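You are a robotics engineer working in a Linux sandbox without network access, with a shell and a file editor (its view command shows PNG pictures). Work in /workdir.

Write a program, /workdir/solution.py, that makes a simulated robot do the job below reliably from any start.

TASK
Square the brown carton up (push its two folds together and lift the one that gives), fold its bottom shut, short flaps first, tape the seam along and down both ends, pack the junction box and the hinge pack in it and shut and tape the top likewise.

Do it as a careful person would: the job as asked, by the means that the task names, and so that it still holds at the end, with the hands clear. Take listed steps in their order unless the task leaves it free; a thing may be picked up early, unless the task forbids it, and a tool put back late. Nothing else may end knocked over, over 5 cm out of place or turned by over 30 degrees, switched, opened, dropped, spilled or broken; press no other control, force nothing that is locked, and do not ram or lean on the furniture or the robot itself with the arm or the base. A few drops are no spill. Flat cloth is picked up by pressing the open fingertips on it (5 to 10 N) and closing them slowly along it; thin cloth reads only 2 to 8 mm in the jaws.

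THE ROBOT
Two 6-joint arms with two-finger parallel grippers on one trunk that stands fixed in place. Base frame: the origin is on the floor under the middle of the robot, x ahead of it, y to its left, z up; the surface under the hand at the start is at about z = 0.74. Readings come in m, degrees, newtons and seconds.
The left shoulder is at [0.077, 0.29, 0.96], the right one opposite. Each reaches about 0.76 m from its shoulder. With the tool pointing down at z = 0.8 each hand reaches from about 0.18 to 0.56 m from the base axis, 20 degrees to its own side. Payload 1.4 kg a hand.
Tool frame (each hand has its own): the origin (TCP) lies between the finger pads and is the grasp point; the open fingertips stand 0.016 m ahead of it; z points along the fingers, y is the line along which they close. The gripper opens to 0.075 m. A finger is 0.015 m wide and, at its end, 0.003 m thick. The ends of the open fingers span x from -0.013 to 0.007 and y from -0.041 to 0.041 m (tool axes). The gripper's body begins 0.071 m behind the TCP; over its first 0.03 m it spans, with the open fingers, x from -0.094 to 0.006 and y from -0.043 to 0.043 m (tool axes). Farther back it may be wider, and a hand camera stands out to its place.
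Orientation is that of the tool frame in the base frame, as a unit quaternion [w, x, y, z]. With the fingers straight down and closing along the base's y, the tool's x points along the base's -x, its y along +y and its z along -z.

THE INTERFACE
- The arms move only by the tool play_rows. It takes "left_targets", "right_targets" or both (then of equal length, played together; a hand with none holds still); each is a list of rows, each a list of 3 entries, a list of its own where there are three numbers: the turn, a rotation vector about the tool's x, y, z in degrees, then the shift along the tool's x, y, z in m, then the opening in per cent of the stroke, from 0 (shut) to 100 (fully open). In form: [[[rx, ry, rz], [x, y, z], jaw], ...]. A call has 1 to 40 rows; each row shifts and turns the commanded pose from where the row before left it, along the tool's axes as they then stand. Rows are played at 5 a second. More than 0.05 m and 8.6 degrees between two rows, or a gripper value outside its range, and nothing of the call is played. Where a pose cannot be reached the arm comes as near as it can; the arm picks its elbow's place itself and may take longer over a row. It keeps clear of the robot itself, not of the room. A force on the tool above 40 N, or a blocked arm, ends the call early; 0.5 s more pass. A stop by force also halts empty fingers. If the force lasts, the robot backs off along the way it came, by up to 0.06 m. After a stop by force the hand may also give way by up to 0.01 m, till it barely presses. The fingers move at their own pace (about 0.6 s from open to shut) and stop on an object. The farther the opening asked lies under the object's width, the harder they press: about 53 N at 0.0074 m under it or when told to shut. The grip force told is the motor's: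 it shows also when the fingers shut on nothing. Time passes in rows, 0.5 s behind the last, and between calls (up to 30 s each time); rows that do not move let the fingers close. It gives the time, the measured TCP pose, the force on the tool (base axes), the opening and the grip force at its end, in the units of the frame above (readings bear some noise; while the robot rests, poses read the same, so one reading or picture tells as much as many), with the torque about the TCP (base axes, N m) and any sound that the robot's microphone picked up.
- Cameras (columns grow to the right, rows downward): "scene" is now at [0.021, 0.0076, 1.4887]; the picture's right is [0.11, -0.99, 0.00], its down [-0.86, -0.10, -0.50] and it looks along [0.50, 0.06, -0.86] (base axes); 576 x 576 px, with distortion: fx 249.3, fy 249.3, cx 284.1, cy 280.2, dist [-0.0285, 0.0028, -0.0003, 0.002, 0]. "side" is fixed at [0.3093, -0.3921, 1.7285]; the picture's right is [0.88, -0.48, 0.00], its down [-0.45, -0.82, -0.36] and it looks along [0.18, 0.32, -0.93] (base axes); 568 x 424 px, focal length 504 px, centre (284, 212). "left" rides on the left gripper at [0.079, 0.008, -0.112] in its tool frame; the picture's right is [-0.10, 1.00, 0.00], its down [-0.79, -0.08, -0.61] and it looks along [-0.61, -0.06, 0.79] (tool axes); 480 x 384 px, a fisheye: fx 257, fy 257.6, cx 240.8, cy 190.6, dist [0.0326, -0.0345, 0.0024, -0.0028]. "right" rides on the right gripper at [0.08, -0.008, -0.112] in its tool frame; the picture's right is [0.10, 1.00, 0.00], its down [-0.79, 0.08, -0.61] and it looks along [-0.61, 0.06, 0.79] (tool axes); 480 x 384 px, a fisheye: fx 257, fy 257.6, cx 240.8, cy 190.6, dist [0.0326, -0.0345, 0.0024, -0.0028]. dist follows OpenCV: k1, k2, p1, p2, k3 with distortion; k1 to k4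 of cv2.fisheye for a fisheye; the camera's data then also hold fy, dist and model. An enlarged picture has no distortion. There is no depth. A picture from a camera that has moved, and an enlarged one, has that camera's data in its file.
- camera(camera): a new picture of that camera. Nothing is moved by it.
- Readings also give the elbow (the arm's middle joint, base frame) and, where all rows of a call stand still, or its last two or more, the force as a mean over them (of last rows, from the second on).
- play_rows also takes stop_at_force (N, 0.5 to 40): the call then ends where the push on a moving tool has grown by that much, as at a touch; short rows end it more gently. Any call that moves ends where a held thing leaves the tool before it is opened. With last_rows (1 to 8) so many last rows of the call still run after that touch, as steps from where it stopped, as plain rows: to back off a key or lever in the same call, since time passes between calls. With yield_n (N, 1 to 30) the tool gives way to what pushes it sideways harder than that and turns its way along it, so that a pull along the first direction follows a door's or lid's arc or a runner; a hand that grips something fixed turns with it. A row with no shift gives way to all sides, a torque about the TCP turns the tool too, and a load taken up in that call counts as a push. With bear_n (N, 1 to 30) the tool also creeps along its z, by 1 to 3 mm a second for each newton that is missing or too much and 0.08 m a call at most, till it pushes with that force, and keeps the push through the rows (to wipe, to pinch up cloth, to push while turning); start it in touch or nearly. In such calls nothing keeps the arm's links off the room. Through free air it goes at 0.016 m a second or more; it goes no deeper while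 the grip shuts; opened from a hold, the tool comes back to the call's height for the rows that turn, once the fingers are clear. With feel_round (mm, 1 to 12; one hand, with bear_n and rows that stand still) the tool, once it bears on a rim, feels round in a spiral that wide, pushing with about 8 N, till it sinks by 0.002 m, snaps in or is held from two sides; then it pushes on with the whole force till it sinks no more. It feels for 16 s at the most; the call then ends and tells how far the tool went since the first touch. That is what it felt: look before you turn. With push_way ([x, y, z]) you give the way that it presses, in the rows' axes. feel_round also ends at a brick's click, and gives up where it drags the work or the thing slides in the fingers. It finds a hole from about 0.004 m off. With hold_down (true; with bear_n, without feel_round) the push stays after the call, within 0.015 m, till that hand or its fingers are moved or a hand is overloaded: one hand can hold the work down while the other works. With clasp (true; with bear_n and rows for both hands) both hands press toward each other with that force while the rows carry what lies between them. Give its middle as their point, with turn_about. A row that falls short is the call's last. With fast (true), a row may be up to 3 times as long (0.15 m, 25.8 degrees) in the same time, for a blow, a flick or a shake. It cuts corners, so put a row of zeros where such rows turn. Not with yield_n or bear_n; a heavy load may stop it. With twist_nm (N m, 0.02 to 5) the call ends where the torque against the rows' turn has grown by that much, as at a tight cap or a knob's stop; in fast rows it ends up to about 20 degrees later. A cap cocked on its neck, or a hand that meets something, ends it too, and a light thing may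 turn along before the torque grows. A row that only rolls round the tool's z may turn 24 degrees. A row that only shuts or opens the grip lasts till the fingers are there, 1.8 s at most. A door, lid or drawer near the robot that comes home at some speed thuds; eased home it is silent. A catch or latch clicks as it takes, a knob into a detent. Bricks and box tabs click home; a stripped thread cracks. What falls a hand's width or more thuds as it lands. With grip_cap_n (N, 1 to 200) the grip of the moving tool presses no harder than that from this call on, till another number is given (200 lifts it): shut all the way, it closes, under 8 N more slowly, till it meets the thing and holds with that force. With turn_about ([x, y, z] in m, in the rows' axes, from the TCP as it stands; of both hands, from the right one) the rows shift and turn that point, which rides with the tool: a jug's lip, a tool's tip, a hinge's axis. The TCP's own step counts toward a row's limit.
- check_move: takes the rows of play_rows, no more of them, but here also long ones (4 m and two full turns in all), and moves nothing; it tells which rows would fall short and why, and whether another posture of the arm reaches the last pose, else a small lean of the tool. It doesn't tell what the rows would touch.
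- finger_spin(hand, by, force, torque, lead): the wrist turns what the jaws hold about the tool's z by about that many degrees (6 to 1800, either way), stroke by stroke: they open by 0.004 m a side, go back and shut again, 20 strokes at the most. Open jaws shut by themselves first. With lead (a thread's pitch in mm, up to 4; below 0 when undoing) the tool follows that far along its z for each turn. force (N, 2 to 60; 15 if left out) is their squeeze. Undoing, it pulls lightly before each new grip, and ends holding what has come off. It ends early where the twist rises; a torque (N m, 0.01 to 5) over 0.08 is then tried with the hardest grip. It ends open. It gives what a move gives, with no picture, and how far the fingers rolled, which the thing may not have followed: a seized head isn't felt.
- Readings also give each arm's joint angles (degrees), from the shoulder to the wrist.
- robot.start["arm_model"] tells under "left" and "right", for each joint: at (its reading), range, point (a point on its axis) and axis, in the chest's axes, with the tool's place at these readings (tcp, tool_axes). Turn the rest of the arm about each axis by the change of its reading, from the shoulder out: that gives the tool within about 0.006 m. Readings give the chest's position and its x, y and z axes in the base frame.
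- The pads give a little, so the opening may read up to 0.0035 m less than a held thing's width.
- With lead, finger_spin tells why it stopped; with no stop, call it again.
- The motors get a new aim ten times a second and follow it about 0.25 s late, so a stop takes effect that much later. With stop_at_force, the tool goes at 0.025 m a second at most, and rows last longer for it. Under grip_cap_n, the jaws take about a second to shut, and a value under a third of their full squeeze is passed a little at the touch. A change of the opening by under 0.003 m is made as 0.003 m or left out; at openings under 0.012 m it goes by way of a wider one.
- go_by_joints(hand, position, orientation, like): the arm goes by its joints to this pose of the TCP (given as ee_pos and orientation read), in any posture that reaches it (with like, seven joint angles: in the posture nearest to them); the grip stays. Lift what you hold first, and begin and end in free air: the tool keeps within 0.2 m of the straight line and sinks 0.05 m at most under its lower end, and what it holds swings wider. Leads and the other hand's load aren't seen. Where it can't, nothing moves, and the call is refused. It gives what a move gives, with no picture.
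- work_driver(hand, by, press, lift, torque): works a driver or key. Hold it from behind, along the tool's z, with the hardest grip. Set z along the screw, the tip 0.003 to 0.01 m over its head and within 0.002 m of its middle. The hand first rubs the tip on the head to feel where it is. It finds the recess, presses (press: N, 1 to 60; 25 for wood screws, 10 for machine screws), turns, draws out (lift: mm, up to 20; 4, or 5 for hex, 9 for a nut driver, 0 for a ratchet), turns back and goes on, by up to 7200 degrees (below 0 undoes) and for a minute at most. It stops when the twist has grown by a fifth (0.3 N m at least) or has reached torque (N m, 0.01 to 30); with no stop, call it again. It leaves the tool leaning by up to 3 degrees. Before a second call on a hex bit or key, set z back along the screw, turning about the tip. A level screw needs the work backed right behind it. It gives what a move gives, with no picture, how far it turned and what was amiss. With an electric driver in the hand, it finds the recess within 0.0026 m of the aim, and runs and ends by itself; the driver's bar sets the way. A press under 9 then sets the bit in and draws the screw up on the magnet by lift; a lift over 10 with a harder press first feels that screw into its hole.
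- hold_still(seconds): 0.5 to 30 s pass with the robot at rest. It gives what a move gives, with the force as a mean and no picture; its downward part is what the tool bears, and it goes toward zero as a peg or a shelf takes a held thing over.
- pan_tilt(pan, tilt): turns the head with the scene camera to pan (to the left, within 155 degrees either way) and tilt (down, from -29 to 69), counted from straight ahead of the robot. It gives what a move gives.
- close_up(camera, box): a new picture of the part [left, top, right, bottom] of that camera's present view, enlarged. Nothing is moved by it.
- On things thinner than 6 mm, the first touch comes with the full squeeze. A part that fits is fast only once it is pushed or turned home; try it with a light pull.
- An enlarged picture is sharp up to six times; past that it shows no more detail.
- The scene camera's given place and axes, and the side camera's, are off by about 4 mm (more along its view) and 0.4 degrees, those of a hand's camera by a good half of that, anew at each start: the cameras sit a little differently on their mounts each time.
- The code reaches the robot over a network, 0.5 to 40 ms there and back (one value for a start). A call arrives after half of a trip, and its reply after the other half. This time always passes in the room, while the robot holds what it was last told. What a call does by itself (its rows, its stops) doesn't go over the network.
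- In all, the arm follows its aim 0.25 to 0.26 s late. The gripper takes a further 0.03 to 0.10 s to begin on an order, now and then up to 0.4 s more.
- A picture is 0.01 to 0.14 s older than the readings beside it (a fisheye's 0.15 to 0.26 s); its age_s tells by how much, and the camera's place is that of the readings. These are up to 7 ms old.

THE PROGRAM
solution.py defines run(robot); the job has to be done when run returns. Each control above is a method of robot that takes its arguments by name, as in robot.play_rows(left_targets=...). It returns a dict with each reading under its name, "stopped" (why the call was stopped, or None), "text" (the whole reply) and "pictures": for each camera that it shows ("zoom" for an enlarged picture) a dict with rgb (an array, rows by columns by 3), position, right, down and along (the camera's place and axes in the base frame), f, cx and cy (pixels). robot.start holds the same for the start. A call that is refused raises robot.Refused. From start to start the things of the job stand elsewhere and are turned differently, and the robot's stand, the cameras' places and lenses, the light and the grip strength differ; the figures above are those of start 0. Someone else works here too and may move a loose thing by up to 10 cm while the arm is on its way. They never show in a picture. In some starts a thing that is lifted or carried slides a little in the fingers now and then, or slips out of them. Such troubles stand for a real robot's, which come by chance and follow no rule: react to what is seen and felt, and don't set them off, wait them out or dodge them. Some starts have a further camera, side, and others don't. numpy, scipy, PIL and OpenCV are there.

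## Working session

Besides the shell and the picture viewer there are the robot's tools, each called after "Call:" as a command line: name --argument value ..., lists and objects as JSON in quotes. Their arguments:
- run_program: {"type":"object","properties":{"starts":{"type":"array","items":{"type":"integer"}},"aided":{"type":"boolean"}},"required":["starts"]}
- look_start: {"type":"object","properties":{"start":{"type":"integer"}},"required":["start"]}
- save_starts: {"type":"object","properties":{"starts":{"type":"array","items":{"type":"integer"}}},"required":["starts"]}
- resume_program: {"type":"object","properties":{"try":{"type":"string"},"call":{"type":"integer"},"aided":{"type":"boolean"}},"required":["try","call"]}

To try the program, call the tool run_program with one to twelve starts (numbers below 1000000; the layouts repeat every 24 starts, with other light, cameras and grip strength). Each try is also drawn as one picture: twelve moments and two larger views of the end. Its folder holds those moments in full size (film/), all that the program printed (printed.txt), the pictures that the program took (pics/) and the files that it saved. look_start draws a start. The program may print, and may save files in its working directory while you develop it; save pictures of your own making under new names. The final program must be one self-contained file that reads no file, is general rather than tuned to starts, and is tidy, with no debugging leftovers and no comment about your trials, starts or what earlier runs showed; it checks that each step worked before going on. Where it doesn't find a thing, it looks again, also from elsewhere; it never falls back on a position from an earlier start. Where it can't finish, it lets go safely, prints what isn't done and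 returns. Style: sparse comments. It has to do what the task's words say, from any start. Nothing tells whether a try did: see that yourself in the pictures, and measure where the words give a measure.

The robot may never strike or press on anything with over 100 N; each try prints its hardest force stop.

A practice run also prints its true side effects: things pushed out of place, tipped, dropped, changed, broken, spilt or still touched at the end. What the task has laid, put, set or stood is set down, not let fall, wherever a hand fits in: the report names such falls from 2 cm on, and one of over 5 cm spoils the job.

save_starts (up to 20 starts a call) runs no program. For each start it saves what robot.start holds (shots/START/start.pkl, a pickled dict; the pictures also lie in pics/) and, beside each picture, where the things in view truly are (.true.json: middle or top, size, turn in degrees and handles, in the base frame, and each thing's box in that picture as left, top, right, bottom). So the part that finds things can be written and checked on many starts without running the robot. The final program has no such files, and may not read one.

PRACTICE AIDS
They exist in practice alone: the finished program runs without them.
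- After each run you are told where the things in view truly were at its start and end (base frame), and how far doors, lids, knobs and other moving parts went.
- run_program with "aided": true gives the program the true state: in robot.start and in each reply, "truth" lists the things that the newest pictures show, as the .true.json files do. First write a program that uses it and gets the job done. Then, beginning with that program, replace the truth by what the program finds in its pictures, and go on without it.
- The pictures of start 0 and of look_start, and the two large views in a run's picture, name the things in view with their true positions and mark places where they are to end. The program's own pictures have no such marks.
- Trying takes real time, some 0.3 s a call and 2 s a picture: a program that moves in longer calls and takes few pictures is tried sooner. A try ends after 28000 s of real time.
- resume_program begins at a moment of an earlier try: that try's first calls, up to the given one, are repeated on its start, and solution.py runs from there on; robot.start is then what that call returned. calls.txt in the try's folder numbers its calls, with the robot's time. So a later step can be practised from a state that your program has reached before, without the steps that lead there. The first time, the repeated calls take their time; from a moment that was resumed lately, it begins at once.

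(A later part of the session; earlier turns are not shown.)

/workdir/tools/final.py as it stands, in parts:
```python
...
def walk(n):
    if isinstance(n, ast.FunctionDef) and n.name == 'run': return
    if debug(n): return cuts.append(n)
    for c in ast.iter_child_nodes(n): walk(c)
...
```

Call:
run_program --starts '[132,133,134,135,136,137,138,140,145,148,150,154]' --aided true

```text
start 132: the program ran to its end; ended at 701 s after 385 calls; force stops 0; side effects: none; picture: runs/135_start132/film.png
truly, at the start (base frame, m): junction box middle [0.508, 0.024, 0.756], turned -85.0 degrees; brown carton inside top [0.506, -0.158, 0.808], turned -120.0 degrees; hinge pack middle [0.652, 0.101, 0.752], turned 86.0 degrees; brown carton back bottom flap middle [0.4, -0.259, 0.745], turned to 0.0 degrees (shut 90.0, open 0.0); brown carton right bottom flap middle [0.389, -0.287, 0.739], turned to -0.0 degrees (shut 90.0, open 0.0); brown carton front bottom flap middle [0.47, -0.137, 0.736], turned to 0.0 degrees (shut 90.0, open 0.0); brown carton back wall middle [0.471, -0.299, 0.745], turned to 178.0 degrees (shut 90.0, open 0.0); brown carton left bottom flap middle [0.488, -0.113, 0.743], turned to 0.0 degrees (shut 90.0, open 0.0); brown carton left wall middle [0.555, -0.151, 0.743], turned to 2.0 degrees (shut 90.0, open 0.0); brown carton back top flap middle [0.542, -0.339, 0.745], turned to 0.0 degrees (shut 90.0, open 0.0); brown carton front top flap middle [0.611, -0.218, 0.736], turned to 0.0 degrees (shut 90.0, open 0.0); brown carton left top flap middle [0.623, -0.189, 0.743], turned to 0.0 degrees (shut 90.0, open 0.0); red tape gun middle [0.511, -0.5, 0.764], turned 1.0 degrees
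truly, at the end (base frame, m): brown carton middle [0.557, 0.019, 0.782], turned -52.0 degrees; junction box middle [0.506, 0.289, 0.756], turned -1.0 degrees; brown carton inside top [0.5, -0.025, 0.742], turned -52.0 degrees; hinge pack middle [0.45, -0.026, 0.759], turned 131.0 degrees
truly, parts that move: brown carton back bottom flap turns from 90 (shut) to 0 (open) degrees: 0 at the start, -21 to 90.4 on the way, 90.2 at the end; brown carton right bottom flap turns from 90 (shut) to 0 (open) degrees: -0 at the start, -0.2 to 154.1 on the way, 89.9 at the end; brown carton front bottom flap turns from 90 (shut) to 0 (open) degrees: 0 at the start, -2.6 to 90.4 on the way, 90.2 at the end; brown carton back wall turns from 90 (shut) to 0 (open) degrees: 178 at the start, 45 to 178 on the way, 90.1 at the end; brown carton left bottom flap turns from 90 (shut) to 0 (open) degrees: 0 at the start, 0 to 106 on the way, 89.9 at the end; brown carton left wall turns from 90 (shut) to 0 (open) degrees: 2 at the start, 2 to 135 on the way, 89.9 at the end; brown carton back top flap turns from 90 (shut) to 0 (open) degrees: 0 at the start, -3.6 to 3.9 on the way, -1.4 at the end; brown carton front top flap turns from 90 (shut) to 0 (open) degrees: 0 at the start, 0 to 4.3 on the way, 1.2 at the end

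start 133: the program ran to its end; ended at 699 s after 387 calls; force stops 0; side effects: none; picture: runs/135_start133/film.png
truly, at the start (base frame, m): brown carton middle [0.513, -0.072, 0.745], turned -68.0 degrees; junction box middle [0.408, 0.182, 0.764], turned -131.0 degrees; brown carton inside top [0.476, -0.087, 0.816], turned -68.0 degrees; hinge pack middle [0.588, 0.184, 0.76], turned -113.0 degrees; brown carton left bottom flap middle [0.43, -0.073, 0.751], turned to 0.0 degrees (shut 90.0, open 0.0); brown carton front bottom flap middle [0.437, -0.102, 0.745], turned to 0.0 degrees (shut 90.0, open 0.0); brown carton back bottom flap middle [0.489, -0.232, 0.754], turned to 0.0 degrees (shut 90.0, open 0.0); brown carton left wall middle [0.502, -0.044, 0.751], turned to 2.0 degrees (shut 90.0, open 0.0); brown carton back wall middle [0.565, -0.202, 0.754], turned to 178.0 degrees (shut 90.0, open 0.0); brown carton left top flap middle [0.573, -0.015, 0.751], turned to 0.0 degrees (shut 90.0, open 0.0); brown carton front top flap middle [0.588, -0.041, 0.745], turned to 0.0 degrees (shut 90.0, open 0.0); brown carton back top flap middle [0.64, -0.171, 0.754], turned to 0.0 degrees (shut 90.0, open 0.0); red tape gun middle [0.524, -0.426, 0.772], turned -8.0 degrees
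truly, at the end (base frame, m): brown carton middle [0.535, 0.026, 0.79], turned -49.0 degrees; junction box middle [0.502, 0.29, 0.764], turned 179.0 degrees; brown carton inside top [0.481, -0.022, 0.751], turned -49.0 degrees; hinge pack middle [0.523, 0.191, 0.76], turned -14.0 degrees
truly, parts that move: brown carton left bottom flap turns from 90 (shut) to 0 (open) degrees: 0 at the start, 0 to 104.4 on the way, 89.9 at the end; brown carton front bottom flap turns from 90 (shut) to 0 (open) degrees: 0 at the start, -0.7 to 90.3 on the way, 90.2 at the end; brown carton back bottom flap turns from 90 (shut) to 0 (open) degrees: 0 at the start, -40.6 to 90.3 on the way, 90.2 at the end; brown carton left wall turns from 90 (shut) to 0 (open) degrees: 2 at the start, 2 to 135 on the way, 88.8 at the end; brown carton back wall turns from 90 (shut) to 0 (open) degrees: 178 at the start, 45 to 178 on the way, 91.2 at the end; brown carton left top flap turns from 90 (shut) to 0 (open) degrees: 0 at the start, -2.4 to 1.2 on the way, 1.1 at the end; brown carton front top flap turns from 90 (shut) to 0 (open) degrees: 0 at the start, -1 to 3.6 on the way, 1.1 at the end; brown carton back top flap turns from 90 (shut) to 0 (open) degrees: 0 at the start, -2.5 to 1.5 on the way, 0.5 at the end

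start 134: the program ran to its end; ended at 683 s after 379 calls; force stops 0; side effects: none; picture: runs/135_start134/film.png
truly, at the start (base frame, m): brown carton middle [0.482, -0.132, 0.75], turned -112.0 degrees; junction box middle [0.366, 0.198, 0.77], turned -108.0 degrees; brown carton inside top [0.445, -0.116, 0.822], turned -112.0 degrees; hinge pack middle [0.489, 0.199, 0.766], turned 26.0 degrees; brown carton right bottom flap middle [0.345, -0.259, 0.753], turned to -0.0 degrees (shut 90.0, open 0.0); brown carton back bottom flap middle [0.353, -0.23, 0.759], turned to 0.0 degrees (shut 90.0, open 0.0); brown carton back wall middle [0.428, -0.261, 0.759], turned to 178.0 degrees (shut 90.0, open 0.0); red tape gun middle [0.524, -0.459, 0.778], turned 20.0 degrees; brown carton back top flap middle [0.504, -0.292, 0.759], turned to 0.0 degrees (shut 90.0, open 0.0); brown carton front bottom flap middle [0.407, -0.1, 0.75], turned to 0.0 degrees (shut 90.0, open 0.0)
truly, at the end (base frame, m): brown carton middle [0.533, 0.015, 0.796], turned -54.0 degrees; junction box middle [0.511, 0.351, 0.77], turned 6.0 degrees; brown carton inside top [0.475, -0.027, 0.756], turned -54.0 degrees; hinge pack middle [0.421, -0.017, 0.773], turned -51.0 degrees
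truly, parts that move: brown carton right bottom flap turns from 90 (shut) to 0 (open) degrees: -0 at the start, -0 to 154.1 on the way, 89.9 at the end; brown carton back bottom flap turns from 90 (shut) to 0 (open) degrees: 0 at the start, -36.4 to 90.4 on the way, 90.2 at the end; brown carton back wall turns from 90 (shut) to 0 (open) degrees: 178 at the start, 45 to 178 on the way, 91.6 at the end; brown carton back top flap turns from 90 (shut) to 0 (open) degrees: 0 at the start, -3.2 to 2.1 on the way, -1.4 at the end; brown carton front bottom flap turns from 90 (shut) to 0 (open) degrees: 0 at the start, 0 to 90.4 on the way, 90.2 at the end; brown carton front top flap turns from 90 (shut) to 0 (open) degrees: 0 at the start, -1.2 to 6.8 on the way, 1.1 at the end; brown carton left wall turns from 90 (shut) to 0 (open) degrees: 2 at the start, 2 to 135 on the way, 88.4 at the end; brown carton left top flap turns from 90 (shut) to 0 (open) degrees: 0 at the start, -4.1 to 0 on the way, -1.1 at the end

start 135: the program ran to its end; ended at 650 s after 370 calls; force stops 0; side effects: none; picture: runs/135_start135/film.png
truly, at the start (base frame, m): brown carton middle [0.47, -0.144, 0.749], turned -87.0 degrees; junction box middle [0.493, 0.123, 0.768], turned 64.0 degrees; brown carton inside top [0.43, -0.146, 0.821], turned -87.0 degrees; hinge pack middle [0.606, 0.137, 0.764], turned 145.0 degrees; red tape gun middle [0.449, -0.501, 0.776], turned -13.0 degrees; brown carton right bottom flap middle [0.402, -0.318, 0.752], turned to -0.0 degrees (shut 90.0, open 0.0); brown carton back bottom flap middle [0.397, -0.288, 0.758], turned to 0.0 degrees (shut 90.0, open 0.0); brown carton back wall middle [0.478, -0.283, 0.758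], turned to 178.0 degrees (shut 90.0, open 0.0); brown carton back top flap middle [0.559, -0.278, 0.758], turned to 0.0 degrees (shut 90.0, open 0.0)
truly, at the end (base frame, m): brown carton middle [0.544, 0.028, 0.795], turned -50.0 degrees; junction box middle [0.517, 0.281, 0.768], turned -2.0 degrees; brown carton inside top [0.489, -0.018, 0.755], turned -50.0 degrees; hinge pack middle [0.441, -0.015, 0.772], turned 133.0 degrees; red tape gun middle [0.457, -0.516, 0.776], turned -13.0 degrees
truly, parts that move: brown carton right bottom flap turns from 90 (shut) to 0 (open) degrees: -0 at the start, -0 to 152 on the way, 89.9 at the end; brown carton back bottom flap turns from 90 (shut) to 0 (open) degrees: 0 at the start, -30.6 to 90.4 on the way, 90.2 at the end; brown carton back wall turns from 90 (shut) to 0 (open) degrees: 178 at the start, 45 to 178 on the way, 91.2 at the end; brown carton back top flap turns from 90 (shut) to 0 (open) degrees: 0 at the start, -3.3 to 1.9 on the way, 0.5 at the end; brown carton front bottom flap turns from 90 (shut) to 0 (open) degrees: 0 at the start, -0.2 to 90.3 on the way, 90.2 at the end; brown carton left bottom flap turns from 90 (shut) to 0 (open) degrees: 0 at the start, 0 to 97.3 on the way, 89.9 at the end; brown carton left wall turns from 90 (shut) to 0 (open) degrees: 2 at the start, 2 to 135 on the way, 88.8 at the end; brown carton front top flap turns from 90 (shut) to 0 (open) degrees: 0 at the start, -0.7 to 4.2 on the way, 1.1 at the end

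start 136: the program ran to its end; ended at 698 s after 387 calls; force stops 0; side effects: none; picture: runs/135_start136/film.png
truly, at the start (base frame, m): brown carton middle [0.519, -0.291, 0.733], turned -68.0 degrees; junction box middle [0.544, -0.055, 0.752], turned 119.0 degrees; brown carton inside top [0.482, -0.306, 0.805], turned -68.0 degrees; hinge pack middle [0.698, -0.039, 0.748], turned 114.0 degrees; brown carton left bottom flap middle [0.436, -0.292, 0.739], turned to 0.0 degrees (shut 90.0, open 0.0); brown carton front bottom flap middle [0.444, -0.322, 0.733], turned to 0.0 degrees (shut 90.0, open 0.0); brown carton left wall middle [0.508, -0.263, 0.739], turned to 2.0 degrees (shut 90.0, open 0.0); brown carton back bottom flap middle [0.496, -0.451, 0.742], turned to 0.0 degrees (shut 90.0, open 0.0); brown carton left top flap middle [0.58, -0.234, 0.739], turned to 0.0 degrees (shut 90.0, open 0.0); brown carton front top flap middle [0.595, -0.261, 0.733], turned to 0.0 degrees (shut 90.0, open 0.0); brown carton back wall middle [0.571, -0.421, 0.742], turned to 178.0 degrees (shut 90.0, open 0.0)
truly, at the end (base frame, m): brown carton middle [0.571, 0.031, 0.779], turned -42.0 degrees; junction box middle [0.527, 0.219, 0.752], turned 170.0 degrees; brown carton inside top [0.523, -0.023, 0.739], turned -42.0 degrees; hinge pack middle [0.598, 0.103, 0.748], turned 175.0 degrees
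truly, parts that move: brown carton left bottom flap turns from 90 (shut) to 0 (open) degrees: 0 at the start, 0 to 102.5 on the way, 89.9 at the end; brown carton front bottom flap turns from 90 (shut) to 0 (open) degrees: 0 at the start, 0 to 90.3 on the way, 90.3 at the end; brown carton left wall turns from 90 (shut) to 0 (open) degrees: 2 at the start, 2 to 135 on the way, 89.2 at the end; brown carton back bottom flap turns from 90 (shut) to 0 (open) degrees: 0 at the start, -39.8 to 90.4 on the way, 90.3 at the end; brown carton left top flap turns from 90 (shut) to 0 (open) degrees: 0 at the start, -2.1 to 0 on the way, -1 at the end; brown carton front top flap turns from 90 (shut) to 0 (open) degrees: 0 at the start, -0.5 to 4.7 on the way, 1.1 at the end; brown carton back wall turns from 90 (shut) to 0 (open) degrees: 178 at the start, 45 to 178 on the way, 90.8 at the end; brown carton back top flap turns from 90 (shut) to 0 (open) degrees: 0 at the start, -2.1 to 2 on the way, 0.6 at the end

start 137: the program ran to its end; ended at 756 s after 419 calls; force stops 0; side effects: none; picture: runs/135_start137/film.png
truly, at the start (base frame, m): brown carton middle [0.496, -0.148, 0.743], turned -88.0 degrees; junction box middle [0.432, 0.146, 0.762], turned 65.0 degrees; brown carton inside top [0.456, -0.15, 0.815], turned -88.0 degrees; hinge pack middle [0.571, 0.169, 0.758], turned 31.0 degrees; brown carton front bottom flap middle [0.414, -0.151, 0.743], turned to 0.0 degrees (shut 90.0, open 0.0); brown carton left bottom flap middle [0.417, -0.121, 0.749], turned to 0.0 degrees (shut 90.0, open 0.0); brown carton back bottom flap middle [0.419, -0.291, 0.752], turned to 0.0 degrees (shut 90.0, open 0.0); brown carton left wall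 middle [0.495, -0.118, 0.749], turned to 2.0 degrees (shut 90.0, open 0.0); brown carton back wall middle [0.5, -0.288, 0.752], turned to 178.0 degrees (shut 90.0, open 0.0); brown carton left top flap middle [0.572, -0.116, 0.749], turned to 0.0 degrees (shut 90.0, open 0.0); brown carton front top flap middle [0.577, -0.146, 0.743], turned to 0.0 degrees (shut 90.0, open 0.0); brown carton back top flap middle [0.581, -0.286, 0.752], turned to 0.0 degrees (shut 90.0, open 0.0); leaflet middle [0.714, -0.131, 0.874], turned -85.0 degrees; red tape gun middle [0.497, -0.504, 0.77], turned 24.0 degrees
truly, at the end (base frame, m): brown carton middle [0.513, 0.007, 0.789], turned -49.0 degrees; junction box middle [0.516, 0.278, 0.762], turned 177.0 degrees; brown carton inside top [0.459, -0.04, 0.749], turned -49.0 degrees; hinge pack middle [0.415, -0.031, 0.765], turned -47.0 degrees
truly, parts that move: brown carton front bottom flap turns from 90 (shut) to 0 (open) degrees: 0 at the start, -0.1 to 90.3 on the way, 90.2 at the end; brown carton left bottom flap turns from 90 (shut) to 0 (open) degrees: 0 at the start, 0 to 100.8 on the way, 89.8 at the end; brown carton back bottom flap turns from 90 (shut) to 0 (open) degrees: 0 at the start, -32.1 to 90.4 on the way, 90.2 at the end; brown carton left wall turns from 90 (shut) to 0 (open) degrees: 2 at the start, 2 to 135 on the way, 88.3 at the end; brown carton back wall turns from 90 (shut) to 0 (open) degrees: 178 at the start, 45 to 178 on the way, 91.7 at the end; brown carton left top flap turns from 90 (shut) to 0 (open) degrees: 0 at the start, -3.4 to 0 on the way, -0.8 at the end; brown carton front top flap turns from 90 (shut) to 0 (open) degrees: 0 at the start, -0.3 to 4 on the way, 1.1 at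 the end; brown carton back top flap turns from 90 (shut) to 0 (open) degrees: 0 at the start, -3.5 to 2.2 on the way, 0.5 at the end

start 138: the program ran to its end; ended at 672 s after 379 calls; force stops 0; side effects: none; picture: runs/135_start138/film.png
truly, at the start (base frame, m): brown carton middle [0.348, -0.097, 0.748], turned -71.0 degrees; junction box middle [0.33, 0.09, 0.767], turned 3.0 degrees; brown carton inside top [0.311, -0.11, 0.819], turned -71.0 degrees; hinge pack middle [0.479, 0.093, 0.763], turned 113.0 degrees; brown carton back wall middle [0.393, -0.23, 0.756], turned to 178.0 degrees (shut 90.0, open 0.0); brown carton back bottom flap middle [0.316, -0.256, 0.756], turned to 0.0 degrees (shut 90.0, open 0.0); brown carton back top flap middle [0.47, -0.203, 0.756], turned to 0.0 degrees (shut 90.0, open 0.0); brown carton front bottom flap middle [0.271, -0.124, 0.748], turned to 0.0 degrees (shut 90.0, open 0.0); brown carton left wall middle [0.338, -0.069, 0.754], turned to 2.0 degrees (shut 90.0, open 0.0); brown carton left bottom flap middle [0.265, -0.094, 0.754], turned to 0.0 degrees (shut 90.0, open 0.0); brown carton front top flap middle [0.425, -0.071, 0.748], turned to 0.0 degrees (shut 90.0, open 0.0); brown carton left top flap middle [0.412, -0.044, 0.754], turned to 0.0 degrees (shut 90.0, open 0.0); leaflet middle [0.656, -0.202, 0.878], turned -95.0 degrees; red tape gun middle [0.315, -0.486, 0.775], turned 1.0 degrees
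truly, at the end (base frame, m): brown carton middle [0.487, 0.045, 0.793], turned -54.0 degrees; junction box middle [0.515, 0.322, 0.767], turned 3.0 degrees; brown carton inside top [0.429, 0.003, 0.754], turned -54.0 degrees; hinge pack middle [0.381, 0.001, 0.77], turned 129.0 degrees; red tape gun middle [0.326, -0.495, 0.775], turned 1.0 degrees; brown carton left top flap middle [0.37, 0.083, 0.871], turned to -1.4 degrees (shut 90.0, open 0.0)
truly, parts that move: brown carton back wall turns from 90 (shut) to 0 (open) degrees: 178 at the start, 45 to 178 on the way, 92.7 at the end; brown carton back bottom flap turns from 90 (shut) to 0 (open) degrees: 0 at the start, -32.3 to 90.4 on the way, 90.2 at the end; brown carton back top flap turns from 90 (shut) to 0 (open) degrees: 0 at the start, -3.9 to 2 on the way, 0 at the end; brown carton front bottom flap turns from 90 (shut) to 0 (open) degrees: 0 at the start, -0.5 to 90.4 on the way, 90.2 at the end; brown carton left wall turns from 90 (shut) to 0 (open) degrees: 2 at the start, 2 to 135 on the way, 87.3 at the end; brown carton left bottom flap turns from 90 (shut) to 0 (open) degrees: 0 at the start, 0 to 102.7 on the way, 89.8 at the end; brown carton front top flap turns from 90 (shut) to 0 (open) degrees: 0 at the start, -0.7 to 4.4 on the way, 1.2 at the end; brown carton left top flap turns from 90 (shut) to 0 (open) degrees: 0 at the start, -3.7 to 4 on the way, -1.4 at the end

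start 140: the program ran to its end; ended at 692 s after 382 calls; force stops 0; side effects: none; picture: runs/135_start140/film.png
truly, at the start (base frame, m): junction box middle [0.504, 0.087, 0.759], turned 63.0 degrees; brown carton inside top [0.514, -0.112, 0.812], turned -121.0 degrees; hinge pack middle [0.679, 0.094, 0.755], turned -127.0 degrees; red tape gun middle [0.451, -0.544, 0.767], turned -14.0 degrees; brown carton right bottom flap middle [0.395, -0.239, 0.742], turned to -0.0 degrees (shut 90.0, open 0.0); brown carton back bottom flap middle [0.407, -0.211, 0.749], turned to 0.0 degrees (shut 90.0, open 0.0); brown carton back wall middle [0.477, -0.252, 0.749], turned to 178.0 degrees (shut 90.0, open 0.0); brown carton back top flap middle [0.547, -0.293, 0.749], turned to 0.0 degrees (shut 90.0, open 0.0)
truly, at the end (base frame, m): brown carton middle [0.539, 0.012, 0.786], turned -55.0 degrees; junction box middle [0.569, 0.283, 0.759], turned 178.0 degrees; brown carton inside top [0.48, -0.029, 0.746], turned -55.0 degrees; hinge pack middle [0.43, -0.025, 0.762], turned 127.0 degrees; red tape gun middle [0.46, -0.561, 0.767], turned -15.0 degrees
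truly, parts that move: brown carton right bottom flap turns from 90 (shut) to 0 (open) degrees: -0 at the start, -0.1 to 152.5 on the way, 89.8 at the end; brown carton back bottom flap turns from 90 (shut) to 0 (open) degrees: 0 at the start, -23.8 to 90.4 on the way, 90.1 at the end; brown carton back wall turns from 90 (shut) to 0 (open) degrees: 178 at the start, 45 to 178 on the way, 90.5 at the end; brown carton back top flap turns from 90 (shut) to 0 (open) degrees: 0 at the start, -4.2 to 2.1 on the way, -1.4 at the end; brown carton left bottom flap turns from 90 (shut) to 0 (open) degrees: 0 at the start, 0 to 102.4 on the way, 89.8 at the end; brown carton front bottom flap turns from 90 (shut) to 0 (open) degrees: 0 at the start, 0 to 90.3 on the way, 90.1 at the end; brown carton front top flap turns from 90 (shut) to 0 (open) degrees: 0 at the start, -1.1 to 4.8 on the way, 1.1 at the end; brown carton left wall turns from 90 (shut) to 0 (open) degrees: 2 at the start, 2 to 135 on the way, 89.5 at the end

start 145: the program ran to its end; ended at 665 s after 371 calls; force stops 0; side effects: none; picture: runs/135_start145/film.png
truly, at the start (base frame, m): brown carton middle [0.587, -0.179, 0.746], turned -9.0 degrees; junction box middle [0.5, 0.09, 0.765], turned 120.0 degrees; brown carton inside top [0.581, -0.218, 0.818], turned -9.0 degrees; hinge pack middle [0.625, 0.17, 0.761], turned -166.0 degrees; brown carton left bottom flap middle [0.545, -0.25, 0.752], turned to 0.0 degrees (shut 90.0, open 0.0); brown carton left wall middle [0.557, -0.174, 0.752], turned to 2.0 degrees (shut 90.0, open 0.0); brown carton front bottom flap middle [0.574, -0.259, 0.746], turned to 0.0 degrees (shut 90.0, open 0.0); brown carton left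 top flap middle [0.57, -0.098, 0.752], turned to 0.0 degrees (shut 90.0, open 0.0); brown carton front top flap middle [0.6, -0.099, 0.746], turned to 0.0 degrees (shut 90.0, open 0.0); brown carton back bottom flap middle [0.712, -0.282, 0.755], turned to 0.0 degrees (shut 90.0, open 0.0); brown carton back wall middle [0.725, -0.202, 0.755], turned to 178.0 degrees (shut 90.0, open 0.0)
truly, at the end (base frame, m): brown carton middle [0.588, 0.033, 0.791], turned -55.0 degrees; junction box middle [0.516, 0.322, 0.765], turned -178.0 degrees; brown carton inside top [0.529, -0.008, 0.752], turned -55.0 degrees; hinge pack middle [0.478, -0.005, 0.768], turned 128.0 degrees
truly, parts that move: brown carton left bottom flap turns from 90 (shut) to 0 (open) degrees: 0 at the start, 0 to 101.2 on the way, 89.9 at the end; brown carton left wall turns from 90 (shut) to 0 (open) degrees: 2 at the start, 2 to 135 on the way, 88.9 at the end; brown carton front bottom flap turns from 90 (shut) to 0 (open) degrees: 0 at the start, -0.4 to 90.4 on the way, 90.2 at the end; brown carton left top flap turns from 90 (shut) to 0 (open) degrees: 0 at the start, -1.9 to 1.8 on the way, -1.4 at the end; brown carton front top flap turns from 90 (shut) to 0 (open) degrees: 0 at the start, -0.4 to 3.3 on the way, 1.1 at the end; brown carton back bottom flap turns from 90 (shut) to 0 (open) degrees: 0 at the start, -35.8 to 90.4 on the way, 90.2 at the end; brown carton back wall turns from 90 (shut) to 0 (open) degrees: 178 at the start, 45 to 178 on the way, 91.1 at the end; brown carton back top flap turns from 90 (shut) to 0 (open) degrees: 0 at the start, -1.9 to 1.4 on the way, -1.3 at the end

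start 148: the program ran to its end; ended at 676 s after 378 calls; force stops 0; side effects: none; picture: runs/135_start148/film.png
truly, at the start (base frame, m): brown carton middle [0.497, -0.076, 0.747], turned -59.0 degrees; junction box middle [0.411, 0.196, 0.766], turned -165.0 degrees; brown carton inside top [0.463, -0.096, 0.818], turned -59.0 degrees; hinge pack middle [0.579, 0.193, 0.762], turned -120.0 degrees; red tape gun middle [0.558, -0.368, 0.774], turned -9.0 degrees; brown carton back bottom flap middle [0.499, -0.238, 0.755], turned to 0.0 degrees (shut 90.0, open 0.0); brown carton front bottom flap middle [0.427, -0.118, 0.747], turned to 0.0 degrees (shut 90.0, open 0.0)
truly, at the end (base frame, m): brown carton middle [0.562, 0.013, 0.792], turned -54.0 degrees; junction box middle [0.516, 0.317, 0.766], turned -178.0 degrees; brown carton inside top [0.504, -0.029, 0.753], turned -54.0 degrees; hinge pack middle [0.451, -0.03, 0.769], turned 127.0 degrees
truly, parts that move: brown carton back bottom flap turns from 90 (shut) to 0 (open) degrees: 0 at the start, -27.4 to 90.4 on the way, 90.2 at the end; brown carton front bottom flap turns from 90 (shut) to 0 (open) degrees: 0 at the start, -1.7 to 90.4 on the way, 90.2 at the end; brown carton back wall turns from 90 (shut) to 0 (open) degrees: 178 at the start, 45 to 178 on the way, 92.1 at the end; brown carton left top flap turns from 90 (shut) to 0 (open) degrees: 0 at the start, -3.4 to 3.5 on the way, -1.4 at the end; brown carton left wall turns from 90 (shut) to 0 (open) degrees: 2 at the start, 2 to 135 on the way, 87.9 at the end; brown carton left bottom flap turns from 90 (shut) to 0 (open) degrees: 0 at the start, 0 to 101.7 on the way, 89.8 at the end;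 brown carton front top flap turns from 90 (shut) to 0 (open) degrees: 0 at the start, -0.4 to 4.2 on the way, 1.1 at the end; brown carton back top flap turns from 90 (shut) to 0 (open) degrees: 0 at the start, -3.5 to 1.7 on the way, 0.6 at the end

start 150: the program ran to its end; ended at 730 s after 394 calls; force stops 0; side effects: none; picture: runs/135_start150/film.png
truly, at the start (base frame, m): brown carton middle [0.535, -0.228, 0.744], turned -124.0 degrees; junction box middle [0.564, -0.003, 0.763], turned -119.0 degrees; brown carton inside top [0.502, -0.206, 0.816], turned -124.0 degrees; hinge pack middle [0.673, -0.049, 0.759], turned -93.0 degrees; brown carton back bottom flap middle [0.389, -0.299, 0.753], turned to 0.0 degrees (shut 90.0, open 0.0); brown carton right bottom flap middle [0.376, -0.326, 0.747], turned to -0.0 degrees (shut 90.0, open 0.0); brown carton back wall middle [0.457, -0.344, 0.753], turned to 178.0 degrees (shut 90.0, open 0.0); brown carton back top flap middle [0.525, -0.389, 0.753], turned to 0.0 degrees (shut 90.0, open 0.0); brown carton front bottom flap middle [0.467, -0.183, 0.744], turned to 0.0 degrees (shut 90.0, open 0.0); brown carton left bottom flap middle [0.487, -0.16, 0.75], turned to 0.0 degrees (shut 90.0, open 0.0); brown carton left wall middle [0.551, -0.202, 0.75], turned to 2.0 degrees (shut 90.0, open 0.0); brown carton front top flap middle [0.602, -0.272, 0.744], turned to 0.0 degrees (shut 90.0, open 0.0); brown carton left top flap middle [0.616, -0.245, 0.75], turned to 0.0 degrees (shut 90.0, open 0.0); red tape gun middle [0.457, -0.625, 0.771], turned -14.0 degrees
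truly, at the end (base frame, m): brown carton middle [0.559, 0.015, 0.79], turned -55.0 degrees; junction box middle [0.537, 0.268, 0.763], turned 176.0 degrees; brown carton inside top [0.501, -0.026, 0.75], turned -55.0 degrees; hinge pack middle [0.452, -0.03, 0.766], turned -50.0 degrees
truly, parts that move: brown carton back bottom flap turns from 90 (shut) to 0 (open) degrees: 0 at the start, -35 to 90.4 on the way, 90.1 at the end; brown carton right bottom flap turns from 90 (shut) to 0 (open) degrees: -0 at the start, -0 to 153.8 on the way, 89.8 at the end; brown carton back wall turns from 90 (shut) to 0 (open) degrees: 178 at the start, 45 to 178 on the way, 91.1 at the end; brown carton back top flap turns from 90 (shut) to 0 (open) degrees: 0 at the start, -3.3 to 1.5 on the way, -1.5 at the end; brown carton front bottom flap turns from 90 (shut) to 0 (open) degrees: 0 at the start, 0 to 90.3 on the way, 90.1 at the end; brown carton left bottom flap turns from 90 (shut) to 0 (open) degrees: 0 at the start, 0 to 95.9 on the way, 89.8 at the end; brown carton left wall turns from 90 (shut) to 0 (open) degrees: 2 at the start, 2 to 135 on the way, 88.9 at the end; brown carton front top flap turns from 90 (shut) to 0 (open) degrees: 0 at the start, -1.8 to 5.7 on the way, 1.1 at the end

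start 154: the program ran to its end; ended at 637 s after 356 calls; force stops 0; side effects: none; picture: runs/135_start154/film.png
truly, at the start (base frame, m): brown carton middle [0.485, -0.015, 0.742], turned -84.0 degrees; junction box middle [0.399, 0.188, 0.761], turned -84.0 degrees; brown carton inside top [0.446, -0.019, 0.814], turned -84.0 degrees; hinge pack middle [0.544, 0.283, 0.757], turned 23.0 degrees; brown carton front bottom flap middle [0.404, -0.023, 0.742], turned to 0.0 degrees (shut 90.0, open 0.0); brown carton left bottom flap middle [0.405, 0.007, 0.748], turned to 0.0 degrees (shut 90.0, open 0.0); brown carton back bottom flap middle [0.418, -0.162, 0.751], turned to 0.0 degrees (shut 90.0, open 0.0); brown carton left wall middle [0.482, 0.015, 0.748], turned to 2.0 degrees (shut 90.0, open 0.0); brown carton back wall middle [0.499, -0.154, 0.751], turned to 178.0 degrees (shut 90.0, open 0.0); brown carton left top flap middle [0.559, 0.023, 0.748], turned to 0.0 degrees (shut 90.0, open 0.0); brown carton front top flap middle [0.566, -0.006, 0.742], turned to 0.0 degrees (shut 90.0, open 0.0); brown carton back top flap middle [0.58, -0.146, 0.751], turned to 0.0 degrees (shut 90.0, open 0.0)
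truly, at the end (base frame, m): brown carton middle [0.558, 0.015, 0.787], turned -54.0 degrees; junction box middle [0.495, 0.389, 0.761], turned 12.0 degrees; brown carton inside top [0.5, -0.027, 0.748], turned -54.0 degrees; hinge pack middle [0.452, -0.024, 0.764], turned -51.0 degrees
truly, parts that move: brown carton front bottom flap turns from 90 (shut) to 0 (open) degrees: 0 at the start, -0.4 to 90.4 on the way, 90.2 at the end; brown carton left bottom flap turns from 90 (shut) to 0 (open) degrees: 0 at the start, 0 to 105.1 on the way, 89.9 at the end; brown carton back bottom flap turns from 90 (shut) to 0 (open) degrees: 0 at the start, -32.2 to 90.4 on the way, 90.2 at the end; brown carton left wall turns from 90 (shut) to 0 (open) degrees: 2 at the start, 2 to 135 on the way, 88.4 at the end; brown carton back wall turns from 90 (shut) to 0 (open) degrees: 178 at the start, 45 to 178 on the way, 91.6 at the end; brown carton left top flap turns from 90 (shut) to 0 (open) degrees: 0 at the start, -2.1 to 5.8 on the way, -1.4 at the end; brown carton front top flap turns from 90 (shut) to 0 (open) degrees: 0 at the start, -0.5 to 3.8 on the way, 1.2 at the end; brown carton back top flap turns from 90 (shut) to 0 (open) degrees: 0 at the start, -2.2 to 1.6 on the way, -0.6 at the end
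```

```bash
cd /workdir; for d in runs/135_*; do echo "== $d $(grep -c DONE $d/out.txt) $(grep DONE $d/out.txt | tail -1 | sed 's/.*top//')" $(grep -o "HALT.*\|!! recover.*\|!! again [a-z ]*\|restore .*" $d/out.txt | sed 's/  */ /g; s/\(0\.[0-9][0-9]\)[0-9]*/\1/g' | tr '\n' ';'); done
```

```text
== runs/135_start132 5     step(); print("DONE",name,b.robot.n,round(b.last["clock"])) !! recover stopped in row 8 (right hand):;
== runs/135_start133 5     step(); print("DONE",name,b.robot.n,round(b.last["clock"])) !! recover stopped in row 5 (left hand): ;
== runs/135_start134 5     step(); print("DONE",name,b.robot.n,round(b.last["clock"]))
== runs/135_start135 5     step(); print("DONE",name,b.robot.n,round(b.last["clock"]))
== runs/135_start136 5     step(); print("DONE",name,b.robot.n,round(b.last["clock"])) !! recover the thing has been moved;
== runs/135_start137 5     step(); print("DONE",name,b.robot.n,round(b.last["clock"]))
== runs/135_start138 5     step(); print("DONE",name,b.robot.n,round(b.last["clock"]))
== runs/135_start140 5     step(); print("DONE",name,b.robot.n,round(b.last["clock"]))
== runs/135_start145 5     step(); print("DONE",name,b.robot.n,round(b.last["clock"]))
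== runs/135_start148 5     step(); print("DONE",name,b.robot.n,round(b.last["clock"]))
== runs/135_start150 5     step(); print("DONE",name,b.robot.n,round(b.last["clock"]))
== runs/135_start154 5     step(); print("DONE",name,b.robot.n,round(b.last["clock"]))
```

```bash
cd /workdir && grep -n WHOLE src/*.py; sed -n 95,120p src/goods.py; grep -n "def overview" -A14 src/*.py
```

```text
src/goods.py:107:            score, P, _ = self.find_good(self.look(*WHOLE), name); print("signs", inside(self.things[name][0]), round(score, 2), inside(P))
    def pack(self, name, far):
        """A thing counts as packed on two of three signs: it was let go inside, the carton looks fuller, it is gone from the bench."""
        for _ in tries(6, f"the {name} does not go into the carton"):
            self.travel(self.around(*self.carton), left=PARK["left"])
            K = self.see()[0]
            with self.guarded():
                if not self.carry(name, self.slots(K, self.good(name)[1], far), K[:3, :3] @ (-0.005, 0, -0.013 * far)):
                    self.park(name, [(K, vec(0.15, 0.1, 0.12))], anyway=True)
                    continue
            area = self.contents()
            self.stand_back()
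            inside = lambda P, K=self.see()[0]: distance(P[:3, 3], [(K, vec(LONG, 1, SHORT) / 2)]) < 0
            score, P, _ = self.find_good(self.look(*WHOLE), name); print("signs", inside(self.things[name][0]), round(score, 2), inside(P))
            if sum((inside(self.things[name][0]), area > self.filled + 0.0008, score < 1.1 or inside(P))) > 1:
                self.filled = area
                del self.things[name]; gt(name)
                return

    def set_down(self, name, grip, way, solids, snug=ORIGIN):
        bot = self.bot
        bot.go("left", shifted(bot.hand("left"), Z * 0.035))
        self.travel(solids, left=way[0] @ grip)
        bot.go("left", *[Q @ grip for Q in way[1:-1]], speed=0.08)
        bot.go("left", *[shifted(way[-1], snug + Z * h) @ grip for h in (way[-2][2, 3] - way[-1][2, 3], 0)], speed=0.03); st("down", "left")
        if bot.opening("left") < 0.02:
            raise Stopped("the thing has left the hand")
src/job.py:75:    def overview(self, y):
src/job.py-76-        return self.look(vec(0.52, y / 2 - 0.05, self.z), 1.2)
src/job.py-77-
src/job.py-78-    def glance(self, side):
src/job.py-79-        mount, wood = self.eyes[side]
src/job.py-80-        cam = placed(dict(self.robot.camera(camera=side)["pictures"][side].items()), self.bot.hand(side) @ mount)
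src/job.py-81-        return dict(cam, **kinds(cam["rgb"], wood))
src/job.py-82-
src/job.py-83-    def chart(self, top):
src/job.py-84-        """Finds the bench's near left corner and the leaflet in the top view; gives where the bench is bare."""
src/job.py-85-        self.wood = commonest(tint(top[200:480, 300:900]))
src/job.py-86-        stuff = kinds(top, self.wood)
src/job.py-87-        front = front_edge(top, stuff, vec(0.55, -0.15, self.z))
src/job.py-88-        x, y, _ = np.moveaxis(at(inv(front), grid(self.z)), -1, 0)
src/job.py-89-        wooden = np.histogram(y, np.arange(0, 1, 0.005), weights=(1 - stuff["grey"] - stuff["blue"]) * (abs(x - 0.25) < 0.25))[0]
```

```bash
cd /workdir && sed -i 's/self.look(\*WHOLE)/self.overview(-0.1)/' src/goods.py && grep -n WHOLE src/*.py; python3 tools/final.py /tmp/f.py; wc /tmp/f.py; python3 -m pyflakes /tmp/f.py 2>&1 | head; cat tools/final.py
```

```text
1934 lines; (120, 149) (140, 56) (160, 15) (180, 3) semicolons []
  1933  13446 101821 /tmp/f.py
python3.13: No module named pyflakes
"""Builds the clean single file from src."""
import ast, re, sys
parts = 'kin eye box plan bot job move goods square turn shut tape work main'.split()
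src = ''.join(open(f'/workdir/src/{p}.py').read() for p in parts)
DEBUG = {'st', 'gst', 'gs', 'gh', 'gt', 'gv', 'gd', 'snap', 'print', 'cv2.imwrite', 'self.after'}
def debug(n):
    if isinstance(n, ast.Expr):
        v = n.value.values[-1] if isinstance(n.value, ast.BoolOp) else n.value
        return isinstance(v, ast.Call) and ast.unparse(v.func) in DEBUG
    if isinstance(n, ast.Assign): return ast.unparse(n.targets[0]) in ('self.shots', 'self.match')
    if isinstance(n, ast.If): return not n.orelse and all(map(debug, n.body))
    return isinstance(n, ast.FunctionDef) and n.name == 'after'
cuts = []
def walk(n):
    if isinstance(n, ast.FunctionDef) and n.name == 'run': return
    if debug(n): return cuts.append(n)
    for c in ast.iter_child_nodes(n): walk(c)
walk(ast.parse(src))
lines = src.split('\n')
for n in sorted(cuts, key=lambda n: (-n.lineno, -n.col_offset)):
    head, tail = lines[n.lineno - 1][:n.col_offset], lines[n.end_lineno - 1][n.end_col_offset:]
    new = head.rstrip('; ') + tail if head.strip() else head + tail.lstrip('; ')
    lines[n.lineno - 1:n.end_lineno + isinstance(n, ast.FunctionDef)] = [new] if new.strip() else []
out = re.sub(r'\n{4,}', '\n\n\n', '\n'.join(lines)).strip() + '\n'
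tree = ast.parse(out)
open(sys.argv[1] if len(sys.argv) > 1 else '/workdir/solution.py', 'w').write(out)
for f in ast.walk(tree):
    if isinstance(f, ast.FunctionDef):
        names = [n for n in ast.walk(f) if isinstance(n, ast.Name)]
        un = ({n.id for n in names if isinstance(n.ctx, ast.Store)} | {a.arg for a in f.args.args}) - {n.id for n in names if isinstance(n.ctx, ast.Load)} - {'_', 'self'}
        if un: print('unused', f.name, un)
for name in set(re.findall(r'(?:def|class) (\w+)', out)) | set(re.findall(r'\b[A-Z][A-Z_]{2,}\b', out)) | set(re.findall(r'self\.(\w+)', out)):
    if len(re.findall(rf'\b{name}\b', out)) < 2 and f'cv2.{name}' not in out: print('once', name)
L = out.split('\n'); print(len(L), 'lines;', *[(w, sum(len(l) > w for l in L)) for w in (120, 140, 160, 180)], 'semicolons', [i + 1 for i, l in enumerate(L) if ';' in l and '"""' not in l])
```

```bash
cd /workdir && cat >> tools/final.py <<'E'
import builtins
known = set(dir(builtins)) | {n.id for n in ast.walk(tree) if isinstance(n, ast.Name) and isinstance(n.ctx, ast.Store)} | {n.arg for n in ast.walk(tree) if isinstance(n, ast.arg)} | {n.name for n in ast.walk(tree) if isinstance(n, (ast.FunctionDef, ast.ClassDef, ast.ExceptHandler))} | {(a.asname or a.name) for n in ast.walk(tree) if isinstance(n, (ast.Import, ast.ImportFrom)) for a in n.names}
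print('undefined', {n.id for n in ast.walk(tree) if isinstance(n, ast.Name)} - known)
attrs = {n.attr for n in ast.walk(tree) if isinstance(n, ast.Attribute) and isinstance(n.value, ast.Name) and n.value.id == 'self'}
print('unknown attrs', attrs - known - {n.attr for n in ast.walk(tree) if isinstance(n, ast.Attribute) and isinstance(n.ctx, ast.Store)})
E
python3 tools/final.py && cp solution.py final_136.py && cp -r src src_bak_136
```

```text
1934 lines; (120, 149) (140, 56) (160, 15) (180, 3) semicolons []
undefined set()
unknown attrs set()
```

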